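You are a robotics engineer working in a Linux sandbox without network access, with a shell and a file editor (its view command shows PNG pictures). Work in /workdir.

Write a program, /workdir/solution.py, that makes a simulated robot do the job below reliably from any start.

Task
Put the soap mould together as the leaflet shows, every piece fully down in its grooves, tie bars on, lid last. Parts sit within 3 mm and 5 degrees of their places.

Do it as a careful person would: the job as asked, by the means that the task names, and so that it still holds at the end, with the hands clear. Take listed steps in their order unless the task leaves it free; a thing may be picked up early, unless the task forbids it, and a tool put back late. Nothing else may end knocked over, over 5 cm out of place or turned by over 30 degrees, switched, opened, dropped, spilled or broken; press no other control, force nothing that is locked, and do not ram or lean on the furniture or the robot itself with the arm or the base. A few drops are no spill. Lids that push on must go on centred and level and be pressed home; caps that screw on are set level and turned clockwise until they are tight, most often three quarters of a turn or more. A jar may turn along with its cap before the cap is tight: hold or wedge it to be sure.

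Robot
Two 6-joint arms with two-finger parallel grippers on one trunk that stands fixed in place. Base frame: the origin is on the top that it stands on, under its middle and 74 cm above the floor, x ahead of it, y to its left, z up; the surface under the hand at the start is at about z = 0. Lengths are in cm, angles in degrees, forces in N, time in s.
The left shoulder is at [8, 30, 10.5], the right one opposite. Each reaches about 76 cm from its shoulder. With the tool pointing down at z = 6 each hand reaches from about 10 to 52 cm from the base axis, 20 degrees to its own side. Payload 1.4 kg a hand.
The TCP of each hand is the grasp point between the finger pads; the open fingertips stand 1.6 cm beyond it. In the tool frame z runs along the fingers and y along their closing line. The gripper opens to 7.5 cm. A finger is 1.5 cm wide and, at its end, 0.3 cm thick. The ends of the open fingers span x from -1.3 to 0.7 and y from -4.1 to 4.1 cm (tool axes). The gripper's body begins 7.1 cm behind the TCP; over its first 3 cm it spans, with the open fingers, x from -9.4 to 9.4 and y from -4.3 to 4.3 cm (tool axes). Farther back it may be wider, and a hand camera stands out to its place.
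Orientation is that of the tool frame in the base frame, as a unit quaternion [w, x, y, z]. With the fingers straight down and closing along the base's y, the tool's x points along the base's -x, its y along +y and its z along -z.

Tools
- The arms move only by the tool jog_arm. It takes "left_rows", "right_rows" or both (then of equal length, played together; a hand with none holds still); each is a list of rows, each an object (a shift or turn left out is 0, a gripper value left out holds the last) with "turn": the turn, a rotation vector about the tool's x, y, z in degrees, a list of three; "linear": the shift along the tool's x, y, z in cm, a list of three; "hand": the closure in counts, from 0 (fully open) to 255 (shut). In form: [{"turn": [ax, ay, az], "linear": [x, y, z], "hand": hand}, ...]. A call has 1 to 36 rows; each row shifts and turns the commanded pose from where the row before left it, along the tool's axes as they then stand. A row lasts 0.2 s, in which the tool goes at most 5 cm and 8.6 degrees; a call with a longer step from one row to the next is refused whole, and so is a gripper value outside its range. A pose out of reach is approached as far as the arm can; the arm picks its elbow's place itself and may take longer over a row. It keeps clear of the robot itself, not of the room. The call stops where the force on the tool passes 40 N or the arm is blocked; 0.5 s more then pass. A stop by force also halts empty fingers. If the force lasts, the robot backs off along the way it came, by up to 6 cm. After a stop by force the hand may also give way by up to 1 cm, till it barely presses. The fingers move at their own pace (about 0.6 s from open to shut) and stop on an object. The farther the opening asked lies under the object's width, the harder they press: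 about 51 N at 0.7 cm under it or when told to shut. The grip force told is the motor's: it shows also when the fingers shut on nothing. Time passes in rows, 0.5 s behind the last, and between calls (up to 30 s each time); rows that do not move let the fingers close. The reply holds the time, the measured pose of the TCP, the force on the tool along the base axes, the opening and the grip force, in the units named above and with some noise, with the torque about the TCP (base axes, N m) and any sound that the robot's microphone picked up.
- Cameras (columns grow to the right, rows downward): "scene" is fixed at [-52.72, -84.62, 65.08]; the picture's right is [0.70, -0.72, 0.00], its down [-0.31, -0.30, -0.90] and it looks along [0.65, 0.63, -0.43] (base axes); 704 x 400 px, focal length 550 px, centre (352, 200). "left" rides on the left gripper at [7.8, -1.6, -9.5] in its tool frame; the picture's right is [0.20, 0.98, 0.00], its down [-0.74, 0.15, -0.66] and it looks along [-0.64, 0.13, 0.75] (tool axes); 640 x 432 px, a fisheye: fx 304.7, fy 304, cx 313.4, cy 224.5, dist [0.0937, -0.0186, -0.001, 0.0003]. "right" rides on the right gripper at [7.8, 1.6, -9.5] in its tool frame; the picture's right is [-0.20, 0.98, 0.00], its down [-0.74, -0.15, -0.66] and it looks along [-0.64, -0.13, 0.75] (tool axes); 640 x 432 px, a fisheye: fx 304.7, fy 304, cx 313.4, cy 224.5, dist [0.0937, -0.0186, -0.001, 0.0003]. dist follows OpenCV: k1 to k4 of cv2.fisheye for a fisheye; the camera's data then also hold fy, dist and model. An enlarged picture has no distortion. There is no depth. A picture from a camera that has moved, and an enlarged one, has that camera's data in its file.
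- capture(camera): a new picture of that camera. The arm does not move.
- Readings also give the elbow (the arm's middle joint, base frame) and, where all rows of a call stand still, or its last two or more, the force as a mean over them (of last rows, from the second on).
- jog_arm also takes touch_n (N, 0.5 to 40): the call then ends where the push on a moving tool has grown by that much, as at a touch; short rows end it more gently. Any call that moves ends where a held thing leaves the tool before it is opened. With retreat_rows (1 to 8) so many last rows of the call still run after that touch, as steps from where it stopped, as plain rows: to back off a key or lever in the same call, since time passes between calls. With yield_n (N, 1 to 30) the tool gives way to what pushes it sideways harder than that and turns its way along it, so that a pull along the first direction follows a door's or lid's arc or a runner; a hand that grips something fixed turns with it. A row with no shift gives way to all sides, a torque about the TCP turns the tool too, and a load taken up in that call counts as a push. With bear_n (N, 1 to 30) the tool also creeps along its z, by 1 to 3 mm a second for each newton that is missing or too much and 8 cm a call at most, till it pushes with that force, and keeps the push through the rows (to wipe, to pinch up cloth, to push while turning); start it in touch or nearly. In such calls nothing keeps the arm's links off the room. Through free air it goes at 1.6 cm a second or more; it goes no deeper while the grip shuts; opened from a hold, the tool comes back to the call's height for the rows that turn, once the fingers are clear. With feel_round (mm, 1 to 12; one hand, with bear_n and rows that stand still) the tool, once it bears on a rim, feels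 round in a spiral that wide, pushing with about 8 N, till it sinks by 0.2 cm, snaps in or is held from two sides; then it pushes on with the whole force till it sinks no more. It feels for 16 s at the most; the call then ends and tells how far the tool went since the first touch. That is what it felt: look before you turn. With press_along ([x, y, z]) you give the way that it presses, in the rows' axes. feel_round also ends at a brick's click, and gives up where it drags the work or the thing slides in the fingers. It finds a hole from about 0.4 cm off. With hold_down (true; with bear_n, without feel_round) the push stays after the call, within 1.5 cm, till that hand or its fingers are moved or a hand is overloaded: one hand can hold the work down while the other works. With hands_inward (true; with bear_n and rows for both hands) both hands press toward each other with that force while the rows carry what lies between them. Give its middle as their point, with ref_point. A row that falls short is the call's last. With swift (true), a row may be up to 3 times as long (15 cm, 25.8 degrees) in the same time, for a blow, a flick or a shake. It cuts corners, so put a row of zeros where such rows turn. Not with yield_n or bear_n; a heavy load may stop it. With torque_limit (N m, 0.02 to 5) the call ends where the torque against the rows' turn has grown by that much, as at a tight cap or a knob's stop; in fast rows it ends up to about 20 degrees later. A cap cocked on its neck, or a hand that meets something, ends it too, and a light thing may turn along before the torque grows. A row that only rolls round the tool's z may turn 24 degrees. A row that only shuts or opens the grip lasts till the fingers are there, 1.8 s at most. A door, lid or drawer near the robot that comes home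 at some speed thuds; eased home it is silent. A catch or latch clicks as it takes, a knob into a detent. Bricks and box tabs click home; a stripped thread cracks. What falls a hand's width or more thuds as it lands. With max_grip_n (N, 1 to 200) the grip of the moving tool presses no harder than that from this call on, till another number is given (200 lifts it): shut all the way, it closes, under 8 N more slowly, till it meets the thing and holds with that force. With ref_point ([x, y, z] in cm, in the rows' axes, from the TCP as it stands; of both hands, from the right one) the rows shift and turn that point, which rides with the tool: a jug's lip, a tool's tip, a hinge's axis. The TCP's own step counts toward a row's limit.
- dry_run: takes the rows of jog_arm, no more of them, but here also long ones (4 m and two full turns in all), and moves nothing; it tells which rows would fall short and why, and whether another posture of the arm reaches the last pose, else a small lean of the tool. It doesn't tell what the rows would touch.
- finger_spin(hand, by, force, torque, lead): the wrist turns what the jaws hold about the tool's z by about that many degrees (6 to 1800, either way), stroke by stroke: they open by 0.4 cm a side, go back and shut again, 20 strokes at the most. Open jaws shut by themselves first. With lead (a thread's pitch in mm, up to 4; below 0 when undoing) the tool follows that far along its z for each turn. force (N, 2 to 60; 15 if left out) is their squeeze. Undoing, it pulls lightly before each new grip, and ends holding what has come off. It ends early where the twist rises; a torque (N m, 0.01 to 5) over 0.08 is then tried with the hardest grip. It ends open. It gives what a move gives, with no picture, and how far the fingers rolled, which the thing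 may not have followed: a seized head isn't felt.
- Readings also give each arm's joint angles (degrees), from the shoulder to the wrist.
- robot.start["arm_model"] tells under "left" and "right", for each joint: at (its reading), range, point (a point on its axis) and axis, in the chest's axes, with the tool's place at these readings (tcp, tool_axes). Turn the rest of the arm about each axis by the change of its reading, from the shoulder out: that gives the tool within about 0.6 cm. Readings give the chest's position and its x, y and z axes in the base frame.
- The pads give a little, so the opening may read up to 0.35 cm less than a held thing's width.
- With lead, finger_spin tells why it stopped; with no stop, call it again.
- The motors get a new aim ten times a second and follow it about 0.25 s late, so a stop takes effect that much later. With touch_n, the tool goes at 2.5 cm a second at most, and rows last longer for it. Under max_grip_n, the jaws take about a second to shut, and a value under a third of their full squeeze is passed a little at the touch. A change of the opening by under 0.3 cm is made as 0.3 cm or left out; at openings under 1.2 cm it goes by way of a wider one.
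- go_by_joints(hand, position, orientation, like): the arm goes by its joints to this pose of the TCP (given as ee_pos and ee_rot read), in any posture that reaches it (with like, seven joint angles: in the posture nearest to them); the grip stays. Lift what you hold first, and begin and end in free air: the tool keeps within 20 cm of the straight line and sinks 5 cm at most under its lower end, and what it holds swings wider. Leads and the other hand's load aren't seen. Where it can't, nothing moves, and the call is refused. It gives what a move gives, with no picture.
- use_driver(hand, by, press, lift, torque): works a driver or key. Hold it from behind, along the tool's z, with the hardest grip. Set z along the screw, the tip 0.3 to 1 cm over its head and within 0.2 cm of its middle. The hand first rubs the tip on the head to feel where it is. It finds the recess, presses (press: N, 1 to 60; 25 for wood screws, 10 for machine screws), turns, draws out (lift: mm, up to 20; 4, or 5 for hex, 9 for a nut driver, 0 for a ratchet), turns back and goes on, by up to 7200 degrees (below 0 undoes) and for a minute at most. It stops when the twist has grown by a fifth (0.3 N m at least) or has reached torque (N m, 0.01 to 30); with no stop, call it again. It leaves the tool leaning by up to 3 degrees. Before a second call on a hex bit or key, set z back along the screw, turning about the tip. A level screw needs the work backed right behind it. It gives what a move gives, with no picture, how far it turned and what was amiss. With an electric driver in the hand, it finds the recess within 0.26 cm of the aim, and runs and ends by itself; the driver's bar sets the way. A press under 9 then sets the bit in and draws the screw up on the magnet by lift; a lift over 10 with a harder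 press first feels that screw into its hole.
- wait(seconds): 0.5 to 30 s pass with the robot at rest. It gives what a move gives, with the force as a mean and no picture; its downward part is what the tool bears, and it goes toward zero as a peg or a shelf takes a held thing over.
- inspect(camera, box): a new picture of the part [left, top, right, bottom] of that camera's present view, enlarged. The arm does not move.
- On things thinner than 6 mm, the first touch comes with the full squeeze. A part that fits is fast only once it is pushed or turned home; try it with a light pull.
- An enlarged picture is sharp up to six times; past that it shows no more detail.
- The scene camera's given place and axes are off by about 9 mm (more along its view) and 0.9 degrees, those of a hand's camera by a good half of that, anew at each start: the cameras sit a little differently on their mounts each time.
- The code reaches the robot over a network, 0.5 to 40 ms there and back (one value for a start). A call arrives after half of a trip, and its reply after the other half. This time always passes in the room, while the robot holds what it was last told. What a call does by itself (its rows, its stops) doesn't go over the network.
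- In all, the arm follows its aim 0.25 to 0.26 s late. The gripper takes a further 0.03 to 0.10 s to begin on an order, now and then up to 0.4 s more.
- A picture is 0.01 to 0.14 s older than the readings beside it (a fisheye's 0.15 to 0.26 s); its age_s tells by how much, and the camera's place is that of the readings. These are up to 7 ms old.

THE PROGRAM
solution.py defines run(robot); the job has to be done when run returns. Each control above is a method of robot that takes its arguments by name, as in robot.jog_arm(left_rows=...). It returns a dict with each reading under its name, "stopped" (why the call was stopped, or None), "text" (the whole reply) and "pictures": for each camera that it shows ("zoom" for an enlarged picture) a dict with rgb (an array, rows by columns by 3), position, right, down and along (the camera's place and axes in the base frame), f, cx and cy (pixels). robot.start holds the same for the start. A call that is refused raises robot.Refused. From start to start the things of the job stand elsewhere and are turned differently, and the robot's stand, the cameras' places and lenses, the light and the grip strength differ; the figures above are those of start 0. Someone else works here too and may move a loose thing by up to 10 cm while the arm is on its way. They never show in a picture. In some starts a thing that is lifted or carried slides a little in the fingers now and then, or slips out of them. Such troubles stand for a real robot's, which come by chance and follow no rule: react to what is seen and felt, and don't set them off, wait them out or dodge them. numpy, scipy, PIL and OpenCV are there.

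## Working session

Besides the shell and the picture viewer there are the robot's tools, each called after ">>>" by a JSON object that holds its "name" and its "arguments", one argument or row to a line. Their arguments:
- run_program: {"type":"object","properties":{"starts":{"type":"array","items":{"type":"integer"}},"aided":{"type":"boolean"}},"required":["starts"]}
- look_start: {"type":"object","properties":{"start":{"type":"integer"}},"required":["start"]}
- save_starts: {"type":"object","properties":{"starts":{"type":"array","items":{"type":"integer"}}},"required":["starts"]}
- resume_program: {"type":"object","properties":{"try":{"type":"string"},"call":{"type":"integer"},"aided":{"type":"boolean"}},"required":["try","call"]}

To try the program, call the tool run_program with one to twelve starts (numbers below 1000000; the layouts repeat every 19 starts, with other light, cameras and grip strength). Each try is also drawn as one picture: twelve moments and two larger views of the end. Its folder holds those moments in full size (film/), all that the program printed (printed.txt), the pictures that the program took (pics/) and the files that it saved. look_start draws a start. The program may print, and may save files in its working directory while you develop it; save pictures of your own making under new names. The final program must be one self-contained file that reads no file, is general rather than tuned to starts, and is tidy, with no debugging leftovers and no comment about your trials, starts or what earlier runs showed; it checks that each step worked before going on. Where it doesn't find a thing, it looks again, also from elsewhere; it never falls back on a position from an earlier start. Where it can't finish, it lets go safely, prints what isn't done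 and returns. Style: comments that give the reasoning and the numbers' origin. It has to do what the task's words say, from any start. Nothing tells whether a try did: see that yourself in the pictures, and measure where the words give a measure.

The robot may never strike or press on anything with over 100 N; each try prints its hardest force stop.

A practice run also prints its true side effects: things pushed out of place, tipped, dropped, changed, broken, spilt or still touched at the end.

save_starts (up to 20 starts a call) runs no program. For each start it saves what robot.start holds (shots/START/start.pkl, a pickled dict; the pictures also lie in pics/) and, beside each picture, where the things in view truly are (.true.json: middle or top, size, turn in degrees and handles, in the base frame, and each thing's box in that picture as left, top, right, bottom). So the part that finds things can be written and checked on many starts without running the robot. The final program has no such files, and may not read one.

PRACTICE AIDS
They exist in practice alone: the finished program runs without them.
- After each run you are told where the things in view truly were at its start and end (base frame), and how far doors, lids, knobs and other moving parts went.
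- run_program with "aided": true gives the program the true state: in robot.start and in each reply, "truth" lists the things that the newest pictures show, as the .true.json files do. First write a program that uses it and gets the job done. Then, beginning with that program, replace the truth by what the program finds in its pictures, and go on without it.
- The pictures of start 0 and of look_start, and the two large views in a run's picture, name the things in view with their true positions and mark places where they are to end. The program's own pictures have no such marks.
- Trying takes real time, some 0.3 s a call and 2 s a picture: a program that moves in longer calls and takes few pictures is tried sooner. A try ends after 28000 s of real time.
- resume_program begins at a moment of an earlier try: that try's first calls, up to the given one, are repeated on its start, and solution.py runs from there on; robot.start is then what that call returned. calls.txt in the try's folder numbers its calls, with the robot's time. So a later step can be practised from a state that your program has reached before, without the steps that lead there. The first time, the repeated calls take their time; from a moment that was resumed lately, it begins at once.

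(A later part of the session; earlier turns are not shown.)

```bash
cd /workdir; grep -n "=====" runs/016_start22/note.txt | tr '\n' ' '; grep -v "^     look" runs/016_start22/note.txt | sed -n '/===== tie bar/,$p' | cut -c1-190 | head -90
```

```text
1:===== finding the parts 0 14:===== placing the base 11 16:===== side 11 47:===== side 51 76:===== clearing the left hand 84 78:===== end board 85 121:===== end board 157 161:===== divider 218 193:===== divider 260 350:===== divider 615 414:===== divider 731 482:===== divider 870 518:===== tie bar 921 557:===== tie bar 983 ===== tie bar 921
  approach 929 tie bar True [-0.02 -0.06 -0.14  0.07  0.57  0.05] grasp [0.  0.  2.1] 180
  grip 930 (0,) 2.11 57.5
  935 look (0.08 0.22) far [-0.59  0.19  3.05] near [-0.59  0.24  3.1 ] roll -0.0 F [-0.4 -3.  -1.3] tilt [-0.8  1.3] ERR [ 0.05 -0.07  0.08] tilt 0/0
  trial 1
  936 move far [0.49 0.3  3.6 ] near [0.49 0.27 3.41] roll 0.4 F [ 0.3 -1.  -0.2] tilt [-0.8  1.3]
  938 look (0.30 0.27) far [0.54 0.01 3.59] near [0.54 0.07 3.4 ] roll 0.7 F [ 0.3 -1.  -0.2] tilt [-0.3  0.5] ERR [ 0.03 -0.1   0.01] tilt 1/1
  946 look (0.48 0.40) far [0.27 0.43 8.28] near [0.31 0.37 7.42] roll 3.6 F [ 0.3 -0.9 -1.1] tilt [-0.9  0.4] ERR [ 0.03 -0.17 -0.05] tilt 6/6
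     inhand [-0.01  0.01  0.06 -1.05 -1.52 -0.2 ] w 2.11
  954 look (0.18 0.14) far [0.17 0.26 2.34] near [0.18 0.18 1.97] roll -1.1 F [0.7 4.6 2. ] tilt [-1.8 -2.5] ERR [ 0.   -0.1   0.07] tilt 2/2
  962 look (0.16 0.16) far [0.04 0.24 1.98] near [0.04 0.26 2.06] roll 0.1 F [-0.3  1.3  1. ] tilt [-0.4 -1.6] ERR [ 0.   -0.18  0.04] tilt 1/0
  969 move far [0.24 0.18 1.12] near [0.24 0.12 1.16] roll -0.5 F [-0.8 -5.4 -3.5] tilt [-0.4 -1.6]
  970 look (0.18 0.12) far [0.08 0.09 0.88] near [0.08 0.14 0.96] roll -0.7 F [-0.8 -5.4 -3.5] tilt [ 0.7 -0.8] ERR [ 0.   -0.24 -0.16] tilt 0/1
  971 move far [0.19 0.01 0.07] near [0.19 0.   0.19] roll -0.5 F [0.  2.1 2.4] tilt [ 0.7 -0.8]
  972 look (0.01 0.00) far [0.09 0.07 0.19] near [0.09 0.04 0.3 ] roll -0.3 F [0.  2.1 2.4] tilt [ 0.8 -0.8] ERR [-0.02 -0.15  0.06] tilt 1/1
  973 move far [0.16 0.11 0.58] near [0.16 0.04 0.84] roll -0.8 F [-0.1  0.1  0.4] tilt [ 0.8 -0.8]
  974 move far [0.13 0.09 0.15] near [0.13 0.06 0.45] roll -0.4 F [0.  2.7 3.1] tilt [ 0.8 -0.8]
     inhand [ 0.    0.06  0.18  0.11 -1.57  0.49] w 2.11
  975 look (0.09 0.06) far [0.06 0.19 0.48] near [0.06 0.07 0.53] roll -0.3 F [0.  2.7 3.1] tilt [ 0.9 -1. ] ERR [-0.08 -0.15  0.22] tilt 2/0
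  976 move far [0.13 0.21 0.83] near [0.13 0.08 0.97] roll -0.7 F [-1.2 -2.5 -0.6] tilt [ 0.9 -1. ]
  977 move far [0.09 0.24 0.47] near [0.09 0.15 0.43] roll -0.6 F [0.1 1.1 2.5] tilt [ 0.9 -1. ]
  978 look (0.24 0.15) far [0.04 0.19 0.47] near [0.04 0.1  0.43] roll -0.4 F [0.1 1.1 2.5] tilt [ 0.9 -1. ] ERR [-0.1  -0.18  0.27] tilt 1/1
  979 move far [0.1 0.2 0.8] near [0.1  0.1  0.86] roll -1.0 F [-1.5 -4.1 -0.9] tilt [ 0.9 -1. ]
  grip 981 (4.109999999999999,) 4.1 0.0
  placed [('t', -0.06, 0.09, 0.09, -0.42, 0.14, -0.25)]
===== tie bar 983
  approach 994 tie bar True [-3.32  1.   -1.89 -1.65 -4.1   0.53] grasp [0.  0.  2.1] 180
  grip 995 (0,) 0.0 33.6
  grip 996 (4.2,) 4.24 0.1
FIND 996 tie bar
  discover 1000 tie bar True [ 41.39 -36.1    0.89] -32 [ 0.04 -0.01  1.  ]
  approach 1011 tie bar True [-0.52  0.06 -0.19  0.12 -0.48  0.17] grasp [1.5 0.  2.5] 180
  grip 1012 (0,) 2.07 58.3
     inhand [-0.18  0.09  0.15 -0.24  0.96 -0.73] w 2.07
  1018 look (-0.04 -0.06) far [0.62 0.1  5.67] near [0.62 0.2  5.65] roll -0.4 F [0.6 0.8 0.5] tilt [-0.6  1.2] ERR [-0.02 -0.44  0.26] tilt 1/0
  trial 1
  1019 move far [ 0.66 -0.21  2.9 ] near [ 0.66 -0.16  2.86] roll -0.3 F [1.5 2.2 0.8] tilt [-0.6  1.2]
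  1021 look (-0.21 -0.16) far [ 0.54 -0.29  2.89] near [ 0.54 -0.21  2.87] roll -0.6 F [1.5 2.2 0.8] tilt [-0.7  1.3] ERR [-0.04 -0.51  0.27] tilt 1/1
  1028 look (0.02 0.01) far [-0.06 -0.07  2.22] near [-0.06 -0.15  2.27] roll 0.2 F [1.3 1.1 0.4] tilt [-1.   1.2] ERR [ 0.04 -0.5   0.24] tilt 2/0
  1032 look (0.03 0.06) far [-0.04  0.03  2.36] near [-0.04  0.04  2.31] roll -0.2 F [1.7 1.4 0.6] tilt [-1.2  1.3] ERR [ 0.02 -0.5   0.23] tilt 2/0
  1033 move far [0.83 0.   2.09] near [ 0.84 -0.03  1.86] roll -0.1 F [-0.3 -0.2  2.5] tilt [-1.2  1.3]
     inhand [-0.06  0.02  0.08  0.57  2.28 -0.16] w 2.07
  1034 look (0.00 -0.03) far [0.79 0.09 2.  ] near [0.79 0.04 2.15] roll 0.6 F [-0.3 -0.2  2.5] tilt [-1.2  1.3] ERR [-0.01 -0.51  0.17] tilt 1/1
  trial 2
  1035 move far [ 0.71 -0.06  3.23] near [ 0.71 -0.06  3.12] roll -0.1 F [1.7 0.9 1.1] tilt [-1.2  1.3]
  1037 look (-0.06 -0.06) far [ 0.65 -0.08  3.1 ] near [ 0.65 -0.06  3.03] roll -0.1 F [1.7 0.9 1.1] tilt [-1.2  1.1] ERR [-0.03 -0.53  0.16] tilt 2/0
  1040 look (-0.00 -0.04) far [-0.    0.06  2.14] near [-0.    0.    2.21] roll -0.1 F [3.4 2.6 1.9] tilt [-0.8  1.1] ERR [ 0.03 -0.44  0.17] tilt 1/0
  1044 look (-0.03 -0.05) far [-0.03  0.06  2.55] near [-0.03  0.03  2.5 ] roll 0.2 F [1.9 1.5 0.4] tilt [-1.   1.2] ERR [ 0.02 -0.5   0.22] tilt 2/0
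  1052 look (0.00 -0.08) far [0.19 0.06 2.35] near [ 0.19 -0.03  2.36] roll -0.1 F [1.2 0.8 0.6] tilt [-0.9  1.1] ERR [-0.02 -0.46  0.25] tilt 1/0
  1059 move far [ 0.98 -0.16  2.22] near [ 0.98 -0.14  1.94] roll -0.2 F [1.7 0.9 1.2] tilt [-0.9  1.1]
     inhand [-0.05  0.01  0.08  0.44  2.29 -0.01] w 2.07
  1060 look (-0.16 -0.14) far [ 0.81 -0.2   2.01] near [ 0.81 -0.18  2.15] roll 0.2 F [1.7 0.9 1.2] tilt [-0.9  1.2] ERR [-0.03 -0.47  0.18] tilt 1/1
  trial 3
  1061 move far [ 0.92 -0.18  2.86] near [ 0.92 -0.17  2.81] roll -0.2 F [ 1.9  2.4 -0.3] tilt [-0.9  1.2]
  1063 look (-0.18 -0.17) far [ 0.64 -0.25  2.44] near [ 0.64 -0.19  2.51] roll -0.4 F [ 1.9  2.4 -0.3] tilt [-0.9  1.5] ERR [ 0.04 -0.72 -0.13] tilt 1/1
  1066 look (0.04 0.03) far [0.54 0.08 2.86] near [0.54 0.03 2.73] roll 0.3 F [3.5 2.8 0.2] tilt [-0.9  1.1] ERR [ 0.08 -0.42  0.19] tilt 2/1
     inhand [-0.01  0.    0.01  0.21  0.45  0.01] w 2.07
  1074 look (0.06 0.06) far [0.01 0.11 1.89] near [0.01 0.05 2.11] roll 0.2 F [-0.8 -0.9 -0.4] tilt [-0.6  1. ] ERR [-0.02 -0.42  0.2 ] tilt 1/1
     inhand [-0.01  0.01  0.04  0.31  0.17  0.04] w 2.07
  1082 look (-0.12 -0.12) far [ 0.06 -0.16  1.98] near [ 0.06 -0.18  2.12] roll 0.0 F [1.6 0.3 3.4] tilt [-0.4  1.1] ERR [-0.12 -0.44  0.15] tilt 1/1
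  1089 move far [ 1.11 -0.13  2.33] near [ 1.12 -0.17  2.01] roll -0.4 F [-0.2 -0.6  1.6] tilt [-0.4  1.1]
     inhand [ 0.2  -0.07 -0.1   0.45  0.59  0.52] w 2.07
  1090 look (-0.13 -0.17) far [ 1.28 -0.2   2.12] near [ 1.28 -0.32  1.93] roll 0.2 F [-0.2 -0.6  1.6] tilt [-0.4  1.1] ERR [-0.05 -0.23  0.02] tilt 1/1
  trial 4
  1091 move far [ 0.75 -0.15  3.21] near [ 0.75 -0.17  3.05] roll -0.2 F [ 1.4  0.2 -0.6] tilt [-0.4  1.1]
  1093 look (-0.15 -0.17) far [ 0.74 -0.08  3.18] near [ 0.75 -0.09  3.01] roll 0.0 F [ 1.4  0.2 -0.6] tilt [-0.4  1.2] ERR [-0.1 -0.2 -0. ] tilt 1/1
  1096 look (-0.04 -0.04) far [-0.35  0.02  2.28] near [-0.34 -0.04  2.38] roll 0.2 F [2.4 1.  1.2] tilt [0. 1.] ERR [-0.08 -0.14  0.02] tilt 1/1
  1104 look (-0.01 -0.01) far [-0.24 -0.    2.29] near [-0.24 -0.01  2.3 ] roll 0.1 F [1.6 1.2 0.3] tilt [-0.3  1.3] ERR [-0.02 -0.18 -0.01] tilt 0/0
  1105 move far [ 0.69 -0.1   2.15] near [ 0.69 -0.1   1.92] roll -0.1 F [0.1 0.3 1.9] tilt [-0.3  1.3]
  1106 look (-0.10 -0.10) far [ 0.67 -0.05  2.11] near [ 0.67 -0.03  1.89] roll -0.0 F [0.1 0.3 1.9] tilt [-0.4  1.2] ERR [ 0.02 -0.14 -0.  ] tilt 1/1
  trial 5
  1107 move far [ 0.9  -0.03  3.86] near [ 0.9  -0.    3.58] roll -0.1 F [ 0.  -0.4 -1.4] tilt [-0.4  1.2]
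  1109 look (-0.03 -0.00) far [ 0.85 -0.03  3.74] near [0.85 0.01 3.48] roll 0.0 F [ 0.  -0.4 -1.4] tilt [-0.4  1.3] ERR [-0.1  -0.18  0.01] tilt 1/1
     inhand [-0.21  0.07  0.12 -0.24  0.56 -0.46] w 2.07
  1117 look (0.18 0.19) far [-0.28  0.19  2.02] near [-0.28  0.29  2.25] roll -0.3 F [1.  0.9 0.2] tilt [-0.1  1.3] ERR [-0.17 -0.42  0.23] tilt 1/1
  1125 look (0.22 0.25) far [0.48 0.18 2.52] near [0.48 0.21 2.47] roll 0.0 F [-1.3 -0.8 -0.3] tilt [-0.  1.] ERR [-0.13 -0.37  0.19] tilt 1/0
  1133 look (0.16 0.16) far [0.94 0.11 4.35] near [0.95 0.1  3.98] roll -0.1 F [ 0.5 -0.4 -1.1] tilt [-0.   1.3] ERR [-0.08 -0.37  0.17] tilt 3/2
  1140 move far [1.03 0.06 2.13] near [1.04 0.07 1.88] roll -0.2 F [-0.6 -0.7  2.5] tilt [-0.   1.3]
     inhand [ 0.19 -0.07 -0.06  0.1   1.23  0.51] w 2.07
  1141 look (0.06 0.07) far [ 1.16 -0.03  1.93] near [ 1.16 -0.13  1.9 ] roll -0.1 F [-0.6 -0.7  2.5] tilt [-0.   1.4] ERR [-0.09 -0.2   0.02] tilt 0/0
  trial 6
  1142 move far [ 0.68 -0.38  3.06] near [ 0.68 -0.4   2.98] roll -0.2 F [1.4 1.6 0.6] tilt [-0.   1.4]
  1144 look (-0.38 -0.40) far [ 0.64 -0.29  2.98] near [ 0.64 -0.31  2.91] roll -0.0 F [1.4 1.6 0.6] tilt [-0.   1.2] ERR [-0.07 -0.22  0.05] tilt 0/0
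  1149 look (-0.18 -0.23) far [-0.05 -0.21  2.42] near [-0.05 -0.33  2.38] roll -0.0 F [ 2.2  1.6 -0.2] tilt [-0.3  1.3] ERR [-0.04 -0.13  0.  ] tilt 0/0
  1153 look (-0.19 -0.19) far [-0.01 -0.28  2.15] near [-0.01 -0.28  2.26] roll 0.2 F [1.3 0.3 0.4] tilt [-0.4  1.1] ERR [-0.02 -0.21  0.01] tilt 1/1
  1161 look (-0.38 -0.42) far [ 0.29 -0.29  2.81] near [ 0.29 -0.34  2.79] roll -0.3 F [1.9 2.8 1.5] tilt [-0.4  1.1] ERR [-0.14 -0.05  0.2 ] tilt 0/0
  1164 move far [ 0.76 -0.27  2.16] near [ 0.76 -0.28  1.96] roll -0.1 F [ 0.3 -0.8  1.7] tilt [-0.4  1.1]
     inhand [ 0.01 -0.    0.   -0.02  0.39  0.03] w 2.07
  1165 look (-0.27 -0.28) far [ 0.61 -0.38  2.04] near [ 0.61 -0.41  1.93] roll -0.1 F [ 0.3 -0.8  1.7] tilt [-0.4  1.1] ERR [-0.06 -0.16  0.08] tilt 1/1
  trial 7
```

View /workdir/runs/016_start22/film.png

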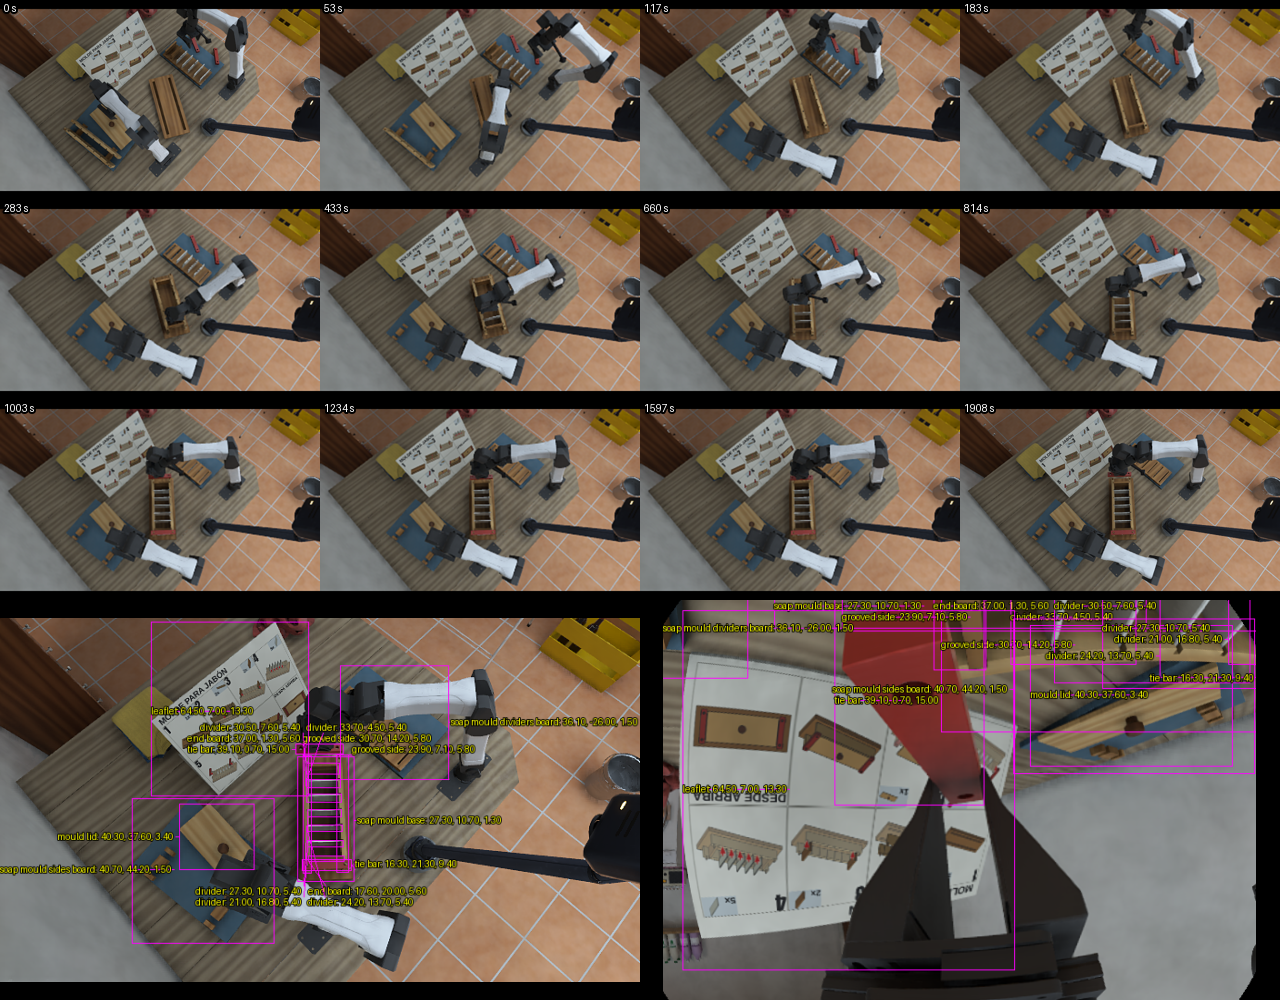

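```bash
cd /workdir; ls; wc -l src/*.py dev/*.py; cat src/a_geom.py src/b_shapes.py
```

```text
__pycache__
dev
mont.py
old
pics
runs
shots
solution.py
src
start0
   101 src/a_geom.py
   162 src/b_shapes.py
   164 src/c_vision.py
   183 src/d_world.py
   286 src/e_hand.py
    98 src/f_find.py
   120 src/g_seat.py
   394 src/h_job.py
     4 src/z_run.py
    18 dev/back.py
    35 dev/base0.py
    11 dev/calib.py
    34 dev/calib2.py
    23 dev/cam.py
    21 dev/col.py
    22 dev/col2.py
    39 dev/dims.py
    36 dev/dims2.py
    33 dev/drag.py
    13 dev/e1.py
    24 dev/e2.py
    11 dev/e3.py
    45 dev/e4.py
    32 dev/e5.py
    20 dev/es.py
     7 dev/es2.py
    41 dev/fing.py
    19 dev/gather.py
    94 dev/harness.py
    24 dev/held.py
     8 dev/held2.py
    18 dev/ih.py
    41 dev/kin.py
    34 dev/lag.py
    18 dev/lib.py
    10 dev/mo.py
    21 dev/pins.py
    54 dev/planes.py
    10 dev/rch.py
    20 dev/reach.py
     8 dev/reach2.py
    26 dev/replay.py
    16 dev/snap.py
    15 dev/st.py
    23 dev/stub.py
    19 dev/t1.py
     7 dev/t2.py
    26 dev/t3.py
    30 dev/tf.py
     9 dev/tf2.py
    29 dev/tf3.py
    26 dev/tools.py
    11 dev/tr.py
     9 dev/v1.py
    22 dev/views.py
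    26 dev/watch.py
    34 dev/x1.py
    46 dev/x2.py
    69 dev/x3.py
    11 dev/x4.py
     5 dev/z1.py
  2815 total
import cv2
import numpy as np
from scipy.linalg import block_diag


# ---------------------------------------------------------------- rigid motions
# A pose is a 4 x 4 matrix in cm. A twist is (shift in cm, rotation vector in radians).

DEG = np.pi / 180
UP = np.array([0.0, 0.0, 1.0])


def unit(v):
    v = np.asarray(v, float)
    return v / np.maximum(np.linalg.norm(v, axis=-1, keepdims=True), 1e-12)


def rot(vector):
    return cv2.Rodrigues(np.asarray(vector, float).reshape(3))[0]


def rotvec(R):
    v = np.array([R[2, 1] - R[1, 2], R[0, 2] - R[2, 0], R[1, 0] - R[0, 1]]) / 2
    sine, cosine = np.linalg.norm(v), (np.trace(R) - 1) / 2
    if cosine < -0.99:
        return cv2.Rodrigues(np.ascontiguousarray(R))[0].ravel()
    return v * np.arctan2(sine, cosine) / max(sine, 1e-12)


def nearest_rotation(M):
    u, _, vt = np.linalg.svd(np.asarray(M, float))
    return u @ vt


def pose(R=np.eye(3), p=(0, 0, 0)):
    T = np.eye(4)
    T[:3, :3], T[:3, 3] = R, p
    return T


def shift(x=0.0, y=0.0, z=0.0):
    return pose(p=(x, y, z))


def turn(x=0.0, y=0.0, z=0.0):
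    """A turn by a rotation vector in degrees."""
    return pose(rot(np.array([x, y, z]) * DEG))


def inv(T):
    return pose(T[:3, :3].T, -T[:3, :3].T @ T[:3, 3])


def apply(T, points):
    return np.asarray(points, float) @ T[:3, :3].T + T[:3, 3]


def from_twist(t):
    return pose(rot(t[3:]), t[:3])


def to_twist(T):
    return np.r_[T[:3, 3], rotvec(T[:3, :3])]


def carry(T):
    """Converts a twist in the axes of T into a twist in the axes that T is given in."""
    R = T[:3, :3]
    return np.block([[R, np.cross(T[:3, 3], R.T).T], [np.zeros((3, 3)), R]])


def blend(A, B, share):
    """The pose on the straight way from A to B."""
    return pose(A[:3, :3] @ rot(share * rotvec(A[:3, :3].T @ B[:3, :3])),
                A[:3, 3] + share * (B[:3, 3] - A[:3, 3]))


def gap(A, B):
    """Distance (cm) and angle (degrees) between two poses."""
    t = to_twist(inv(A) @ B)
    return np.linalg.norm(t[:3]), np.linalg.norm(t[3:]) / DEG


def heading(T):
    return np.arctan2(T[1, 0], T[0, 0]) / DEG


def upright(T):
    """The level pose on the table below T, with its heading."""
    return shift(*T[:2, 3]) @ turn(z=heading(T))


def wrap(angle, period=360.0):
    return (angle + period / 2) % period - period / 2


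def spread(x, y, z, about_x, about_y, about_z):
    """Standard deviations of a twist, given in cm and degrees."""
    return np.array([x, y, z, about_x * DEG, about_y * DEG, about_z * DEG])


# ---------------------------------------------------------------- the parts
# Sizes in cm, measured on enlarged pictures of the kit. Every part has its origin in the middle
# of its underside, x along its length, y through its thickness and z up.

BASE_SIZE = (37.0, 15.0, 2.6)
SIDE_SIZE = (33.0, 1.4, 7.3)
END_SIZE = (9.6, 0.975, 6.0)
DIVIDER_SIZE = (9.6, 0.35, 5.45)
TIE_SIZE = (12.8, 2.2, 1.5)
LID_SIZE = (27.8, 11.3, 1.0)
PLAY = 0.1  # a groove is this much wider and longer than its side
GROOVE_Y, GROOVE_FLOOR = 4.95, 1.2
SLOT_DEPTH, SLOT_PITCH, END_X = 0.6, 4.414, 13.535
END_SLOT, DIVIDER_SLOT = 1.1, 0.5
PIN_X, PIN_WIDTH, PIN_TOP = 15.3, 0.8, 9.2
MOULD_TOP = GROOVE_FLOOR + SIDE_SIZE[2]
KNOB_WIDTH, KNOB_TOP = 2.7, 4.0
BOARD_TOP, HOLDER_TOP = 1.4, 3.0  # the two blue boards, and the wooden holders on them

# Colours of upward faces as the hand cameras show them; only their differences are used.
PAINT = dict(table=(128, 118, 103), beech=(142, 110, 76), pine=(170, 147, 105), white=(208, 210, 212),
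             red=(165, 77, 76), blue=(73, 98, 117), walnut=(87, 65, 51), grip=(58, 58, 58))
WALL, NOOK = -0.35, -1.0  # log brightness of an upright face, and of a face inside a groove


def taper(low, high, z, paint, nooks=()):
    """A piece between two rectangles (x limits, y limits) at the heights z. nooks names its
    faces inside grooves: 0 to 5 for -x, +x, -y, +y, -z, +z."""
    corners = [[[(sorted(r[0])[i], sorted(r[1])[j], h) for r, h in zip((low, high), z)]
                for j in (0, 1)] for i in (0, 1)]
    shade = np.array([WALL, WALL, WALL, WALL, NOOK, 0.0]) * (paint != 'grip')
    shade[list(nooks)] = NOOK
    return np.array(corners, float), np.log(PAINT[paint]) + shade[:, None]


def block(x, y, z, paint, nooks=()):
    return taper((x, y), (x, y), z, paint, nooks)


def around(middle, width):
    return middle - width / 2, middle + width / 2


class Shape:
    """A part as a union of six-faced pieces, with points along its outer edges. Round details
    are given as rough pieces (lumps), which hide things but have no edges to fit. glare is how much
    brighter or darker than expected the light may make a face."""

    def __init__(self, pieces, lumps=(), bevel=0.03, glare=0.25):
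        corners = np.array([p[0] for p in [*pieces, *lumps]])
        self.tones = np.array([p[1] for p in [*pieces, *lumps]])
        self.solid, self.bevel, self.glare = len(pieces), bevel, glare
        self.bounds = np.array([corners.reshape(-1, 3).min(0), corners.reshape(-1, 3).max(0)])
        body = corners[:max(self.solid, 1)].reshape(-1, 3)  # the bounds without the lumps
        self.body = np.array([body.min(0), body.max(0)])
        faces = np.concatenate([np.moveaxis(corners, 1 + axis, 1) for axis in range(3)], 1)
        middles = faces.mean((2, 3))
        self.normals = unit(np.cross(faces[:, :, 1, 1] - faces[:, :, 0, 0], faces[:, :, 1, 0] - faces[:, :, 0, 1]))
        self.normals *= np.sign((self.normals * (middles - middles.mean(1, keepdims=True))).sum(2, keepdims=True))
        self.offsets = (self.normals * middles).sum(2)
        planes = np.rint(200 * np.dstack([self.normals, self.offsets])).astype(int).reshape(-1, 4)
        self.planes = np.unique(planes, axis=0, return_inverse=True)[1].reshape(-1, 6)

        rows = [np.zeros((0, 13))]
        for piece, normals in zip(corners[:self.solid], self.normals):
            for a, b, c in ((0, 1, 2), (1, 2, 0), (2, 0, 1)):
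                for i, j in ((0, 0), (0, 1), (1, 0), (1, 1)):
                    start, end = piece.transpose(a, b, c, 3)[:, i, j]
                    along, n1, n2 = unit(end - start), normals[2 * b + i], normals[2 * c + j]
                    p = start + np.arange(0.08, np.linalg.norm(end - start) - 0.079, 0.08)[:, None] * along
                    # A piece's edge is an edge of the part where its three other quadrants are empty.
                    p = p[np.all([self.distance(p + 0.01 * d, self.solid) > 0 for d in (n1 + n2, n1 - n2, n2 - n1)], 0)]
                    rows.append(np.c_[p, np.tile(np.r_[along, n1, n2, len(rows)], (len(p), 1))])
        rows = np.vstack(rows)
        self.points, self.along, self.face1, self.face2 = (rows[:, k:k + 3] for k in (0, 3, 6, 9))
        self.edge = rows[:, 12].astype(int)
        self.short = np.bincount(self.edge)[self.edge] < 16

    def distance(self, points, pieces=None):
        """How far points lie outside the part at least; below 0 inside."""
        return (np.tensordot(points, self.normals[:pieces], (1, 2)) - self.offsets[:pieces]).max(2).min(1)

    def cast(self, origin, rays):
        """For rays from one point: the distance to the part, the piece and the face that they meet."""
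        reach = np.full(len(rays), np.inf)
        piece, face = np.zeros(len(rays), int), np.zeros(len(rays), int)
        t = (self.bounds - origin)[:, None] / np.where(rays == 0, 1e-12, rays)
        near = np.flatnonzero(np.maximum(t.min(0).max(1), 0) <= t.max(0).min(1))
        if len(near):
            rate = np.tensordot(self.normals.swapaxes(0, 1), rays[near], (2, 1))
            t = (self.offsets - self.normals @ origin).T[:, :, None] / np.where(rate == 0, 1e-12, rate)
            enter, leave = np.where(rate < 0, t, -np.inf), np.where(rate < 0, np.inf, t).min(0)
            first = enter.max(0)
            first[(first > leave) | (first < 0)] = np.inf
            k, n = first.argmin(0), np.arange(len(near))
            reach[near], piece[near], face[near] = first[k, n], k, enter[:, k, n].argmax(0)
        return reach, piece, face


def plain(size, paint, **details):
    return Shape([block(around(0, size[0]), around(0, size[1]), (0, size[2]), paint)], **details)


def base_shape():
    length, width, height = BASE_SIZE
    rise, half = (GROOVE_FLOOR, height), (SIDE_SIZE[0] + PLAY) / 2
    inner, outer = around(GROOVE_Y, SIDE_SIZE[1] + PLAY)
    return Shape([block(around(0, length), around(0, width), (0, GROOVE_FLOOR), 'beech', [5]),
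                  block((-half, half), (-inner, inner), rise, 'beech', [2, 3]),
                  block((-half, half), (outer, width / 2), rise, 'beech', [2]),
                  block((-half, half), (-outer, -width / 2), rise, 'beech', [3]),
                  block((half, length / 2), around(0, width), rise, 'beech', [0]),
                  block((-half, -length / 2), around(0, width), rise, 'beech', [1])])


def side_shape():
    """Its slots face -y."""
    length, thick, height = SIDE_SIZE
    slots = [around(-END_X, END_SLOT),
             *[around(k * SLOT_PITCH, DIVIDER_SLOT) for k in range(-2, 3)],
             around(END_X, END_SLOT)]
    teeth = np.r_[-length / 2, np.ravel(slots), length / 2].reshape(-1, 2)
    back = SLOT_DEPTH - thick / 2
    pieces = [block(around(0, length), (back, thick / 2), (0, height), 'pine', [2])]
    pieces += [block(x, (-thick / 2, back), (0, height), 'pine', [f for f in (0, 1) if abs(x[f]) < length / 2])
               for x in teeth]
    pins = [block(around(x, PIN_WIDTH), around(0, PIN_WIDTH), (height, PIN_TOP), 'beech') for x in (-PIN_X, PIN_X)]
    return Shape(pieces, pins)


def lid_shape():
    knob = block(around(0, KNOB_WIDTH), around(0, KNOB_WIDTH), (LID_SIZE[2], KNOB_TOP), 'walnut')
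    return plain(LID_SIZE, 'pine', lumps=[knob], bevel=0.1)


def rack_shape():
    """The board with the slotted block that the dividers and end boards stand in."""
    return Shape([block(around(0, 35), around(0, 23), (0, BOARD_TOP), 'blue'),
                  block(around(0.25, 31.5), around(5, 11.6), (BOARD_TOP, HOLDER_TOP), 'beech')], bevel=0.1)


def stand_shape():
    """The board with the two holders that the sides stand in."""
    holders = [block(around(x, 3), (2.45, 11.8), (BOARD_TOP, HOLDER_TOP), 'beech') for x in (-11.1, 11.1)]
    return Shape([block(around(0, 35), around(0, 25), (0, BOARD_TOP), 'blue'), *holders], bevel=0.1)


# Sections through a finger in the tool's axes: z, the limits in x, and the thickness.
FINGER = [(-5.0, (-5.2, 0.75), 2.34), (-1.0, (-2.5, 0.72), 0.72), (0.9, (-1.12, 0.73), 0.39), (1.6, (-0.38, 0.7), 0.28)]


def finger_shape(sign):
    """The finger on this side of y, with its pad at y = 0; the lump is its carriage."""
    pieces = [taper((a[1], (0, sign * a[2])), (b[1], (0, sign * b[2])), (a[0], b[0]), 'grip')
              for a, b in zip(FINGER, FINGER[1:])]
    return Shape(pieces, [block((-5.5, 1.0), (0, sign * 2.6), (-7.1, FINGER[0][0]), 'grip')], 0.05)


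def palm_shape():
    return Shape([], [block((-9.4, 2.5), (-6.5, 6.5), (-9.0, -6.5), 'grip')])
```

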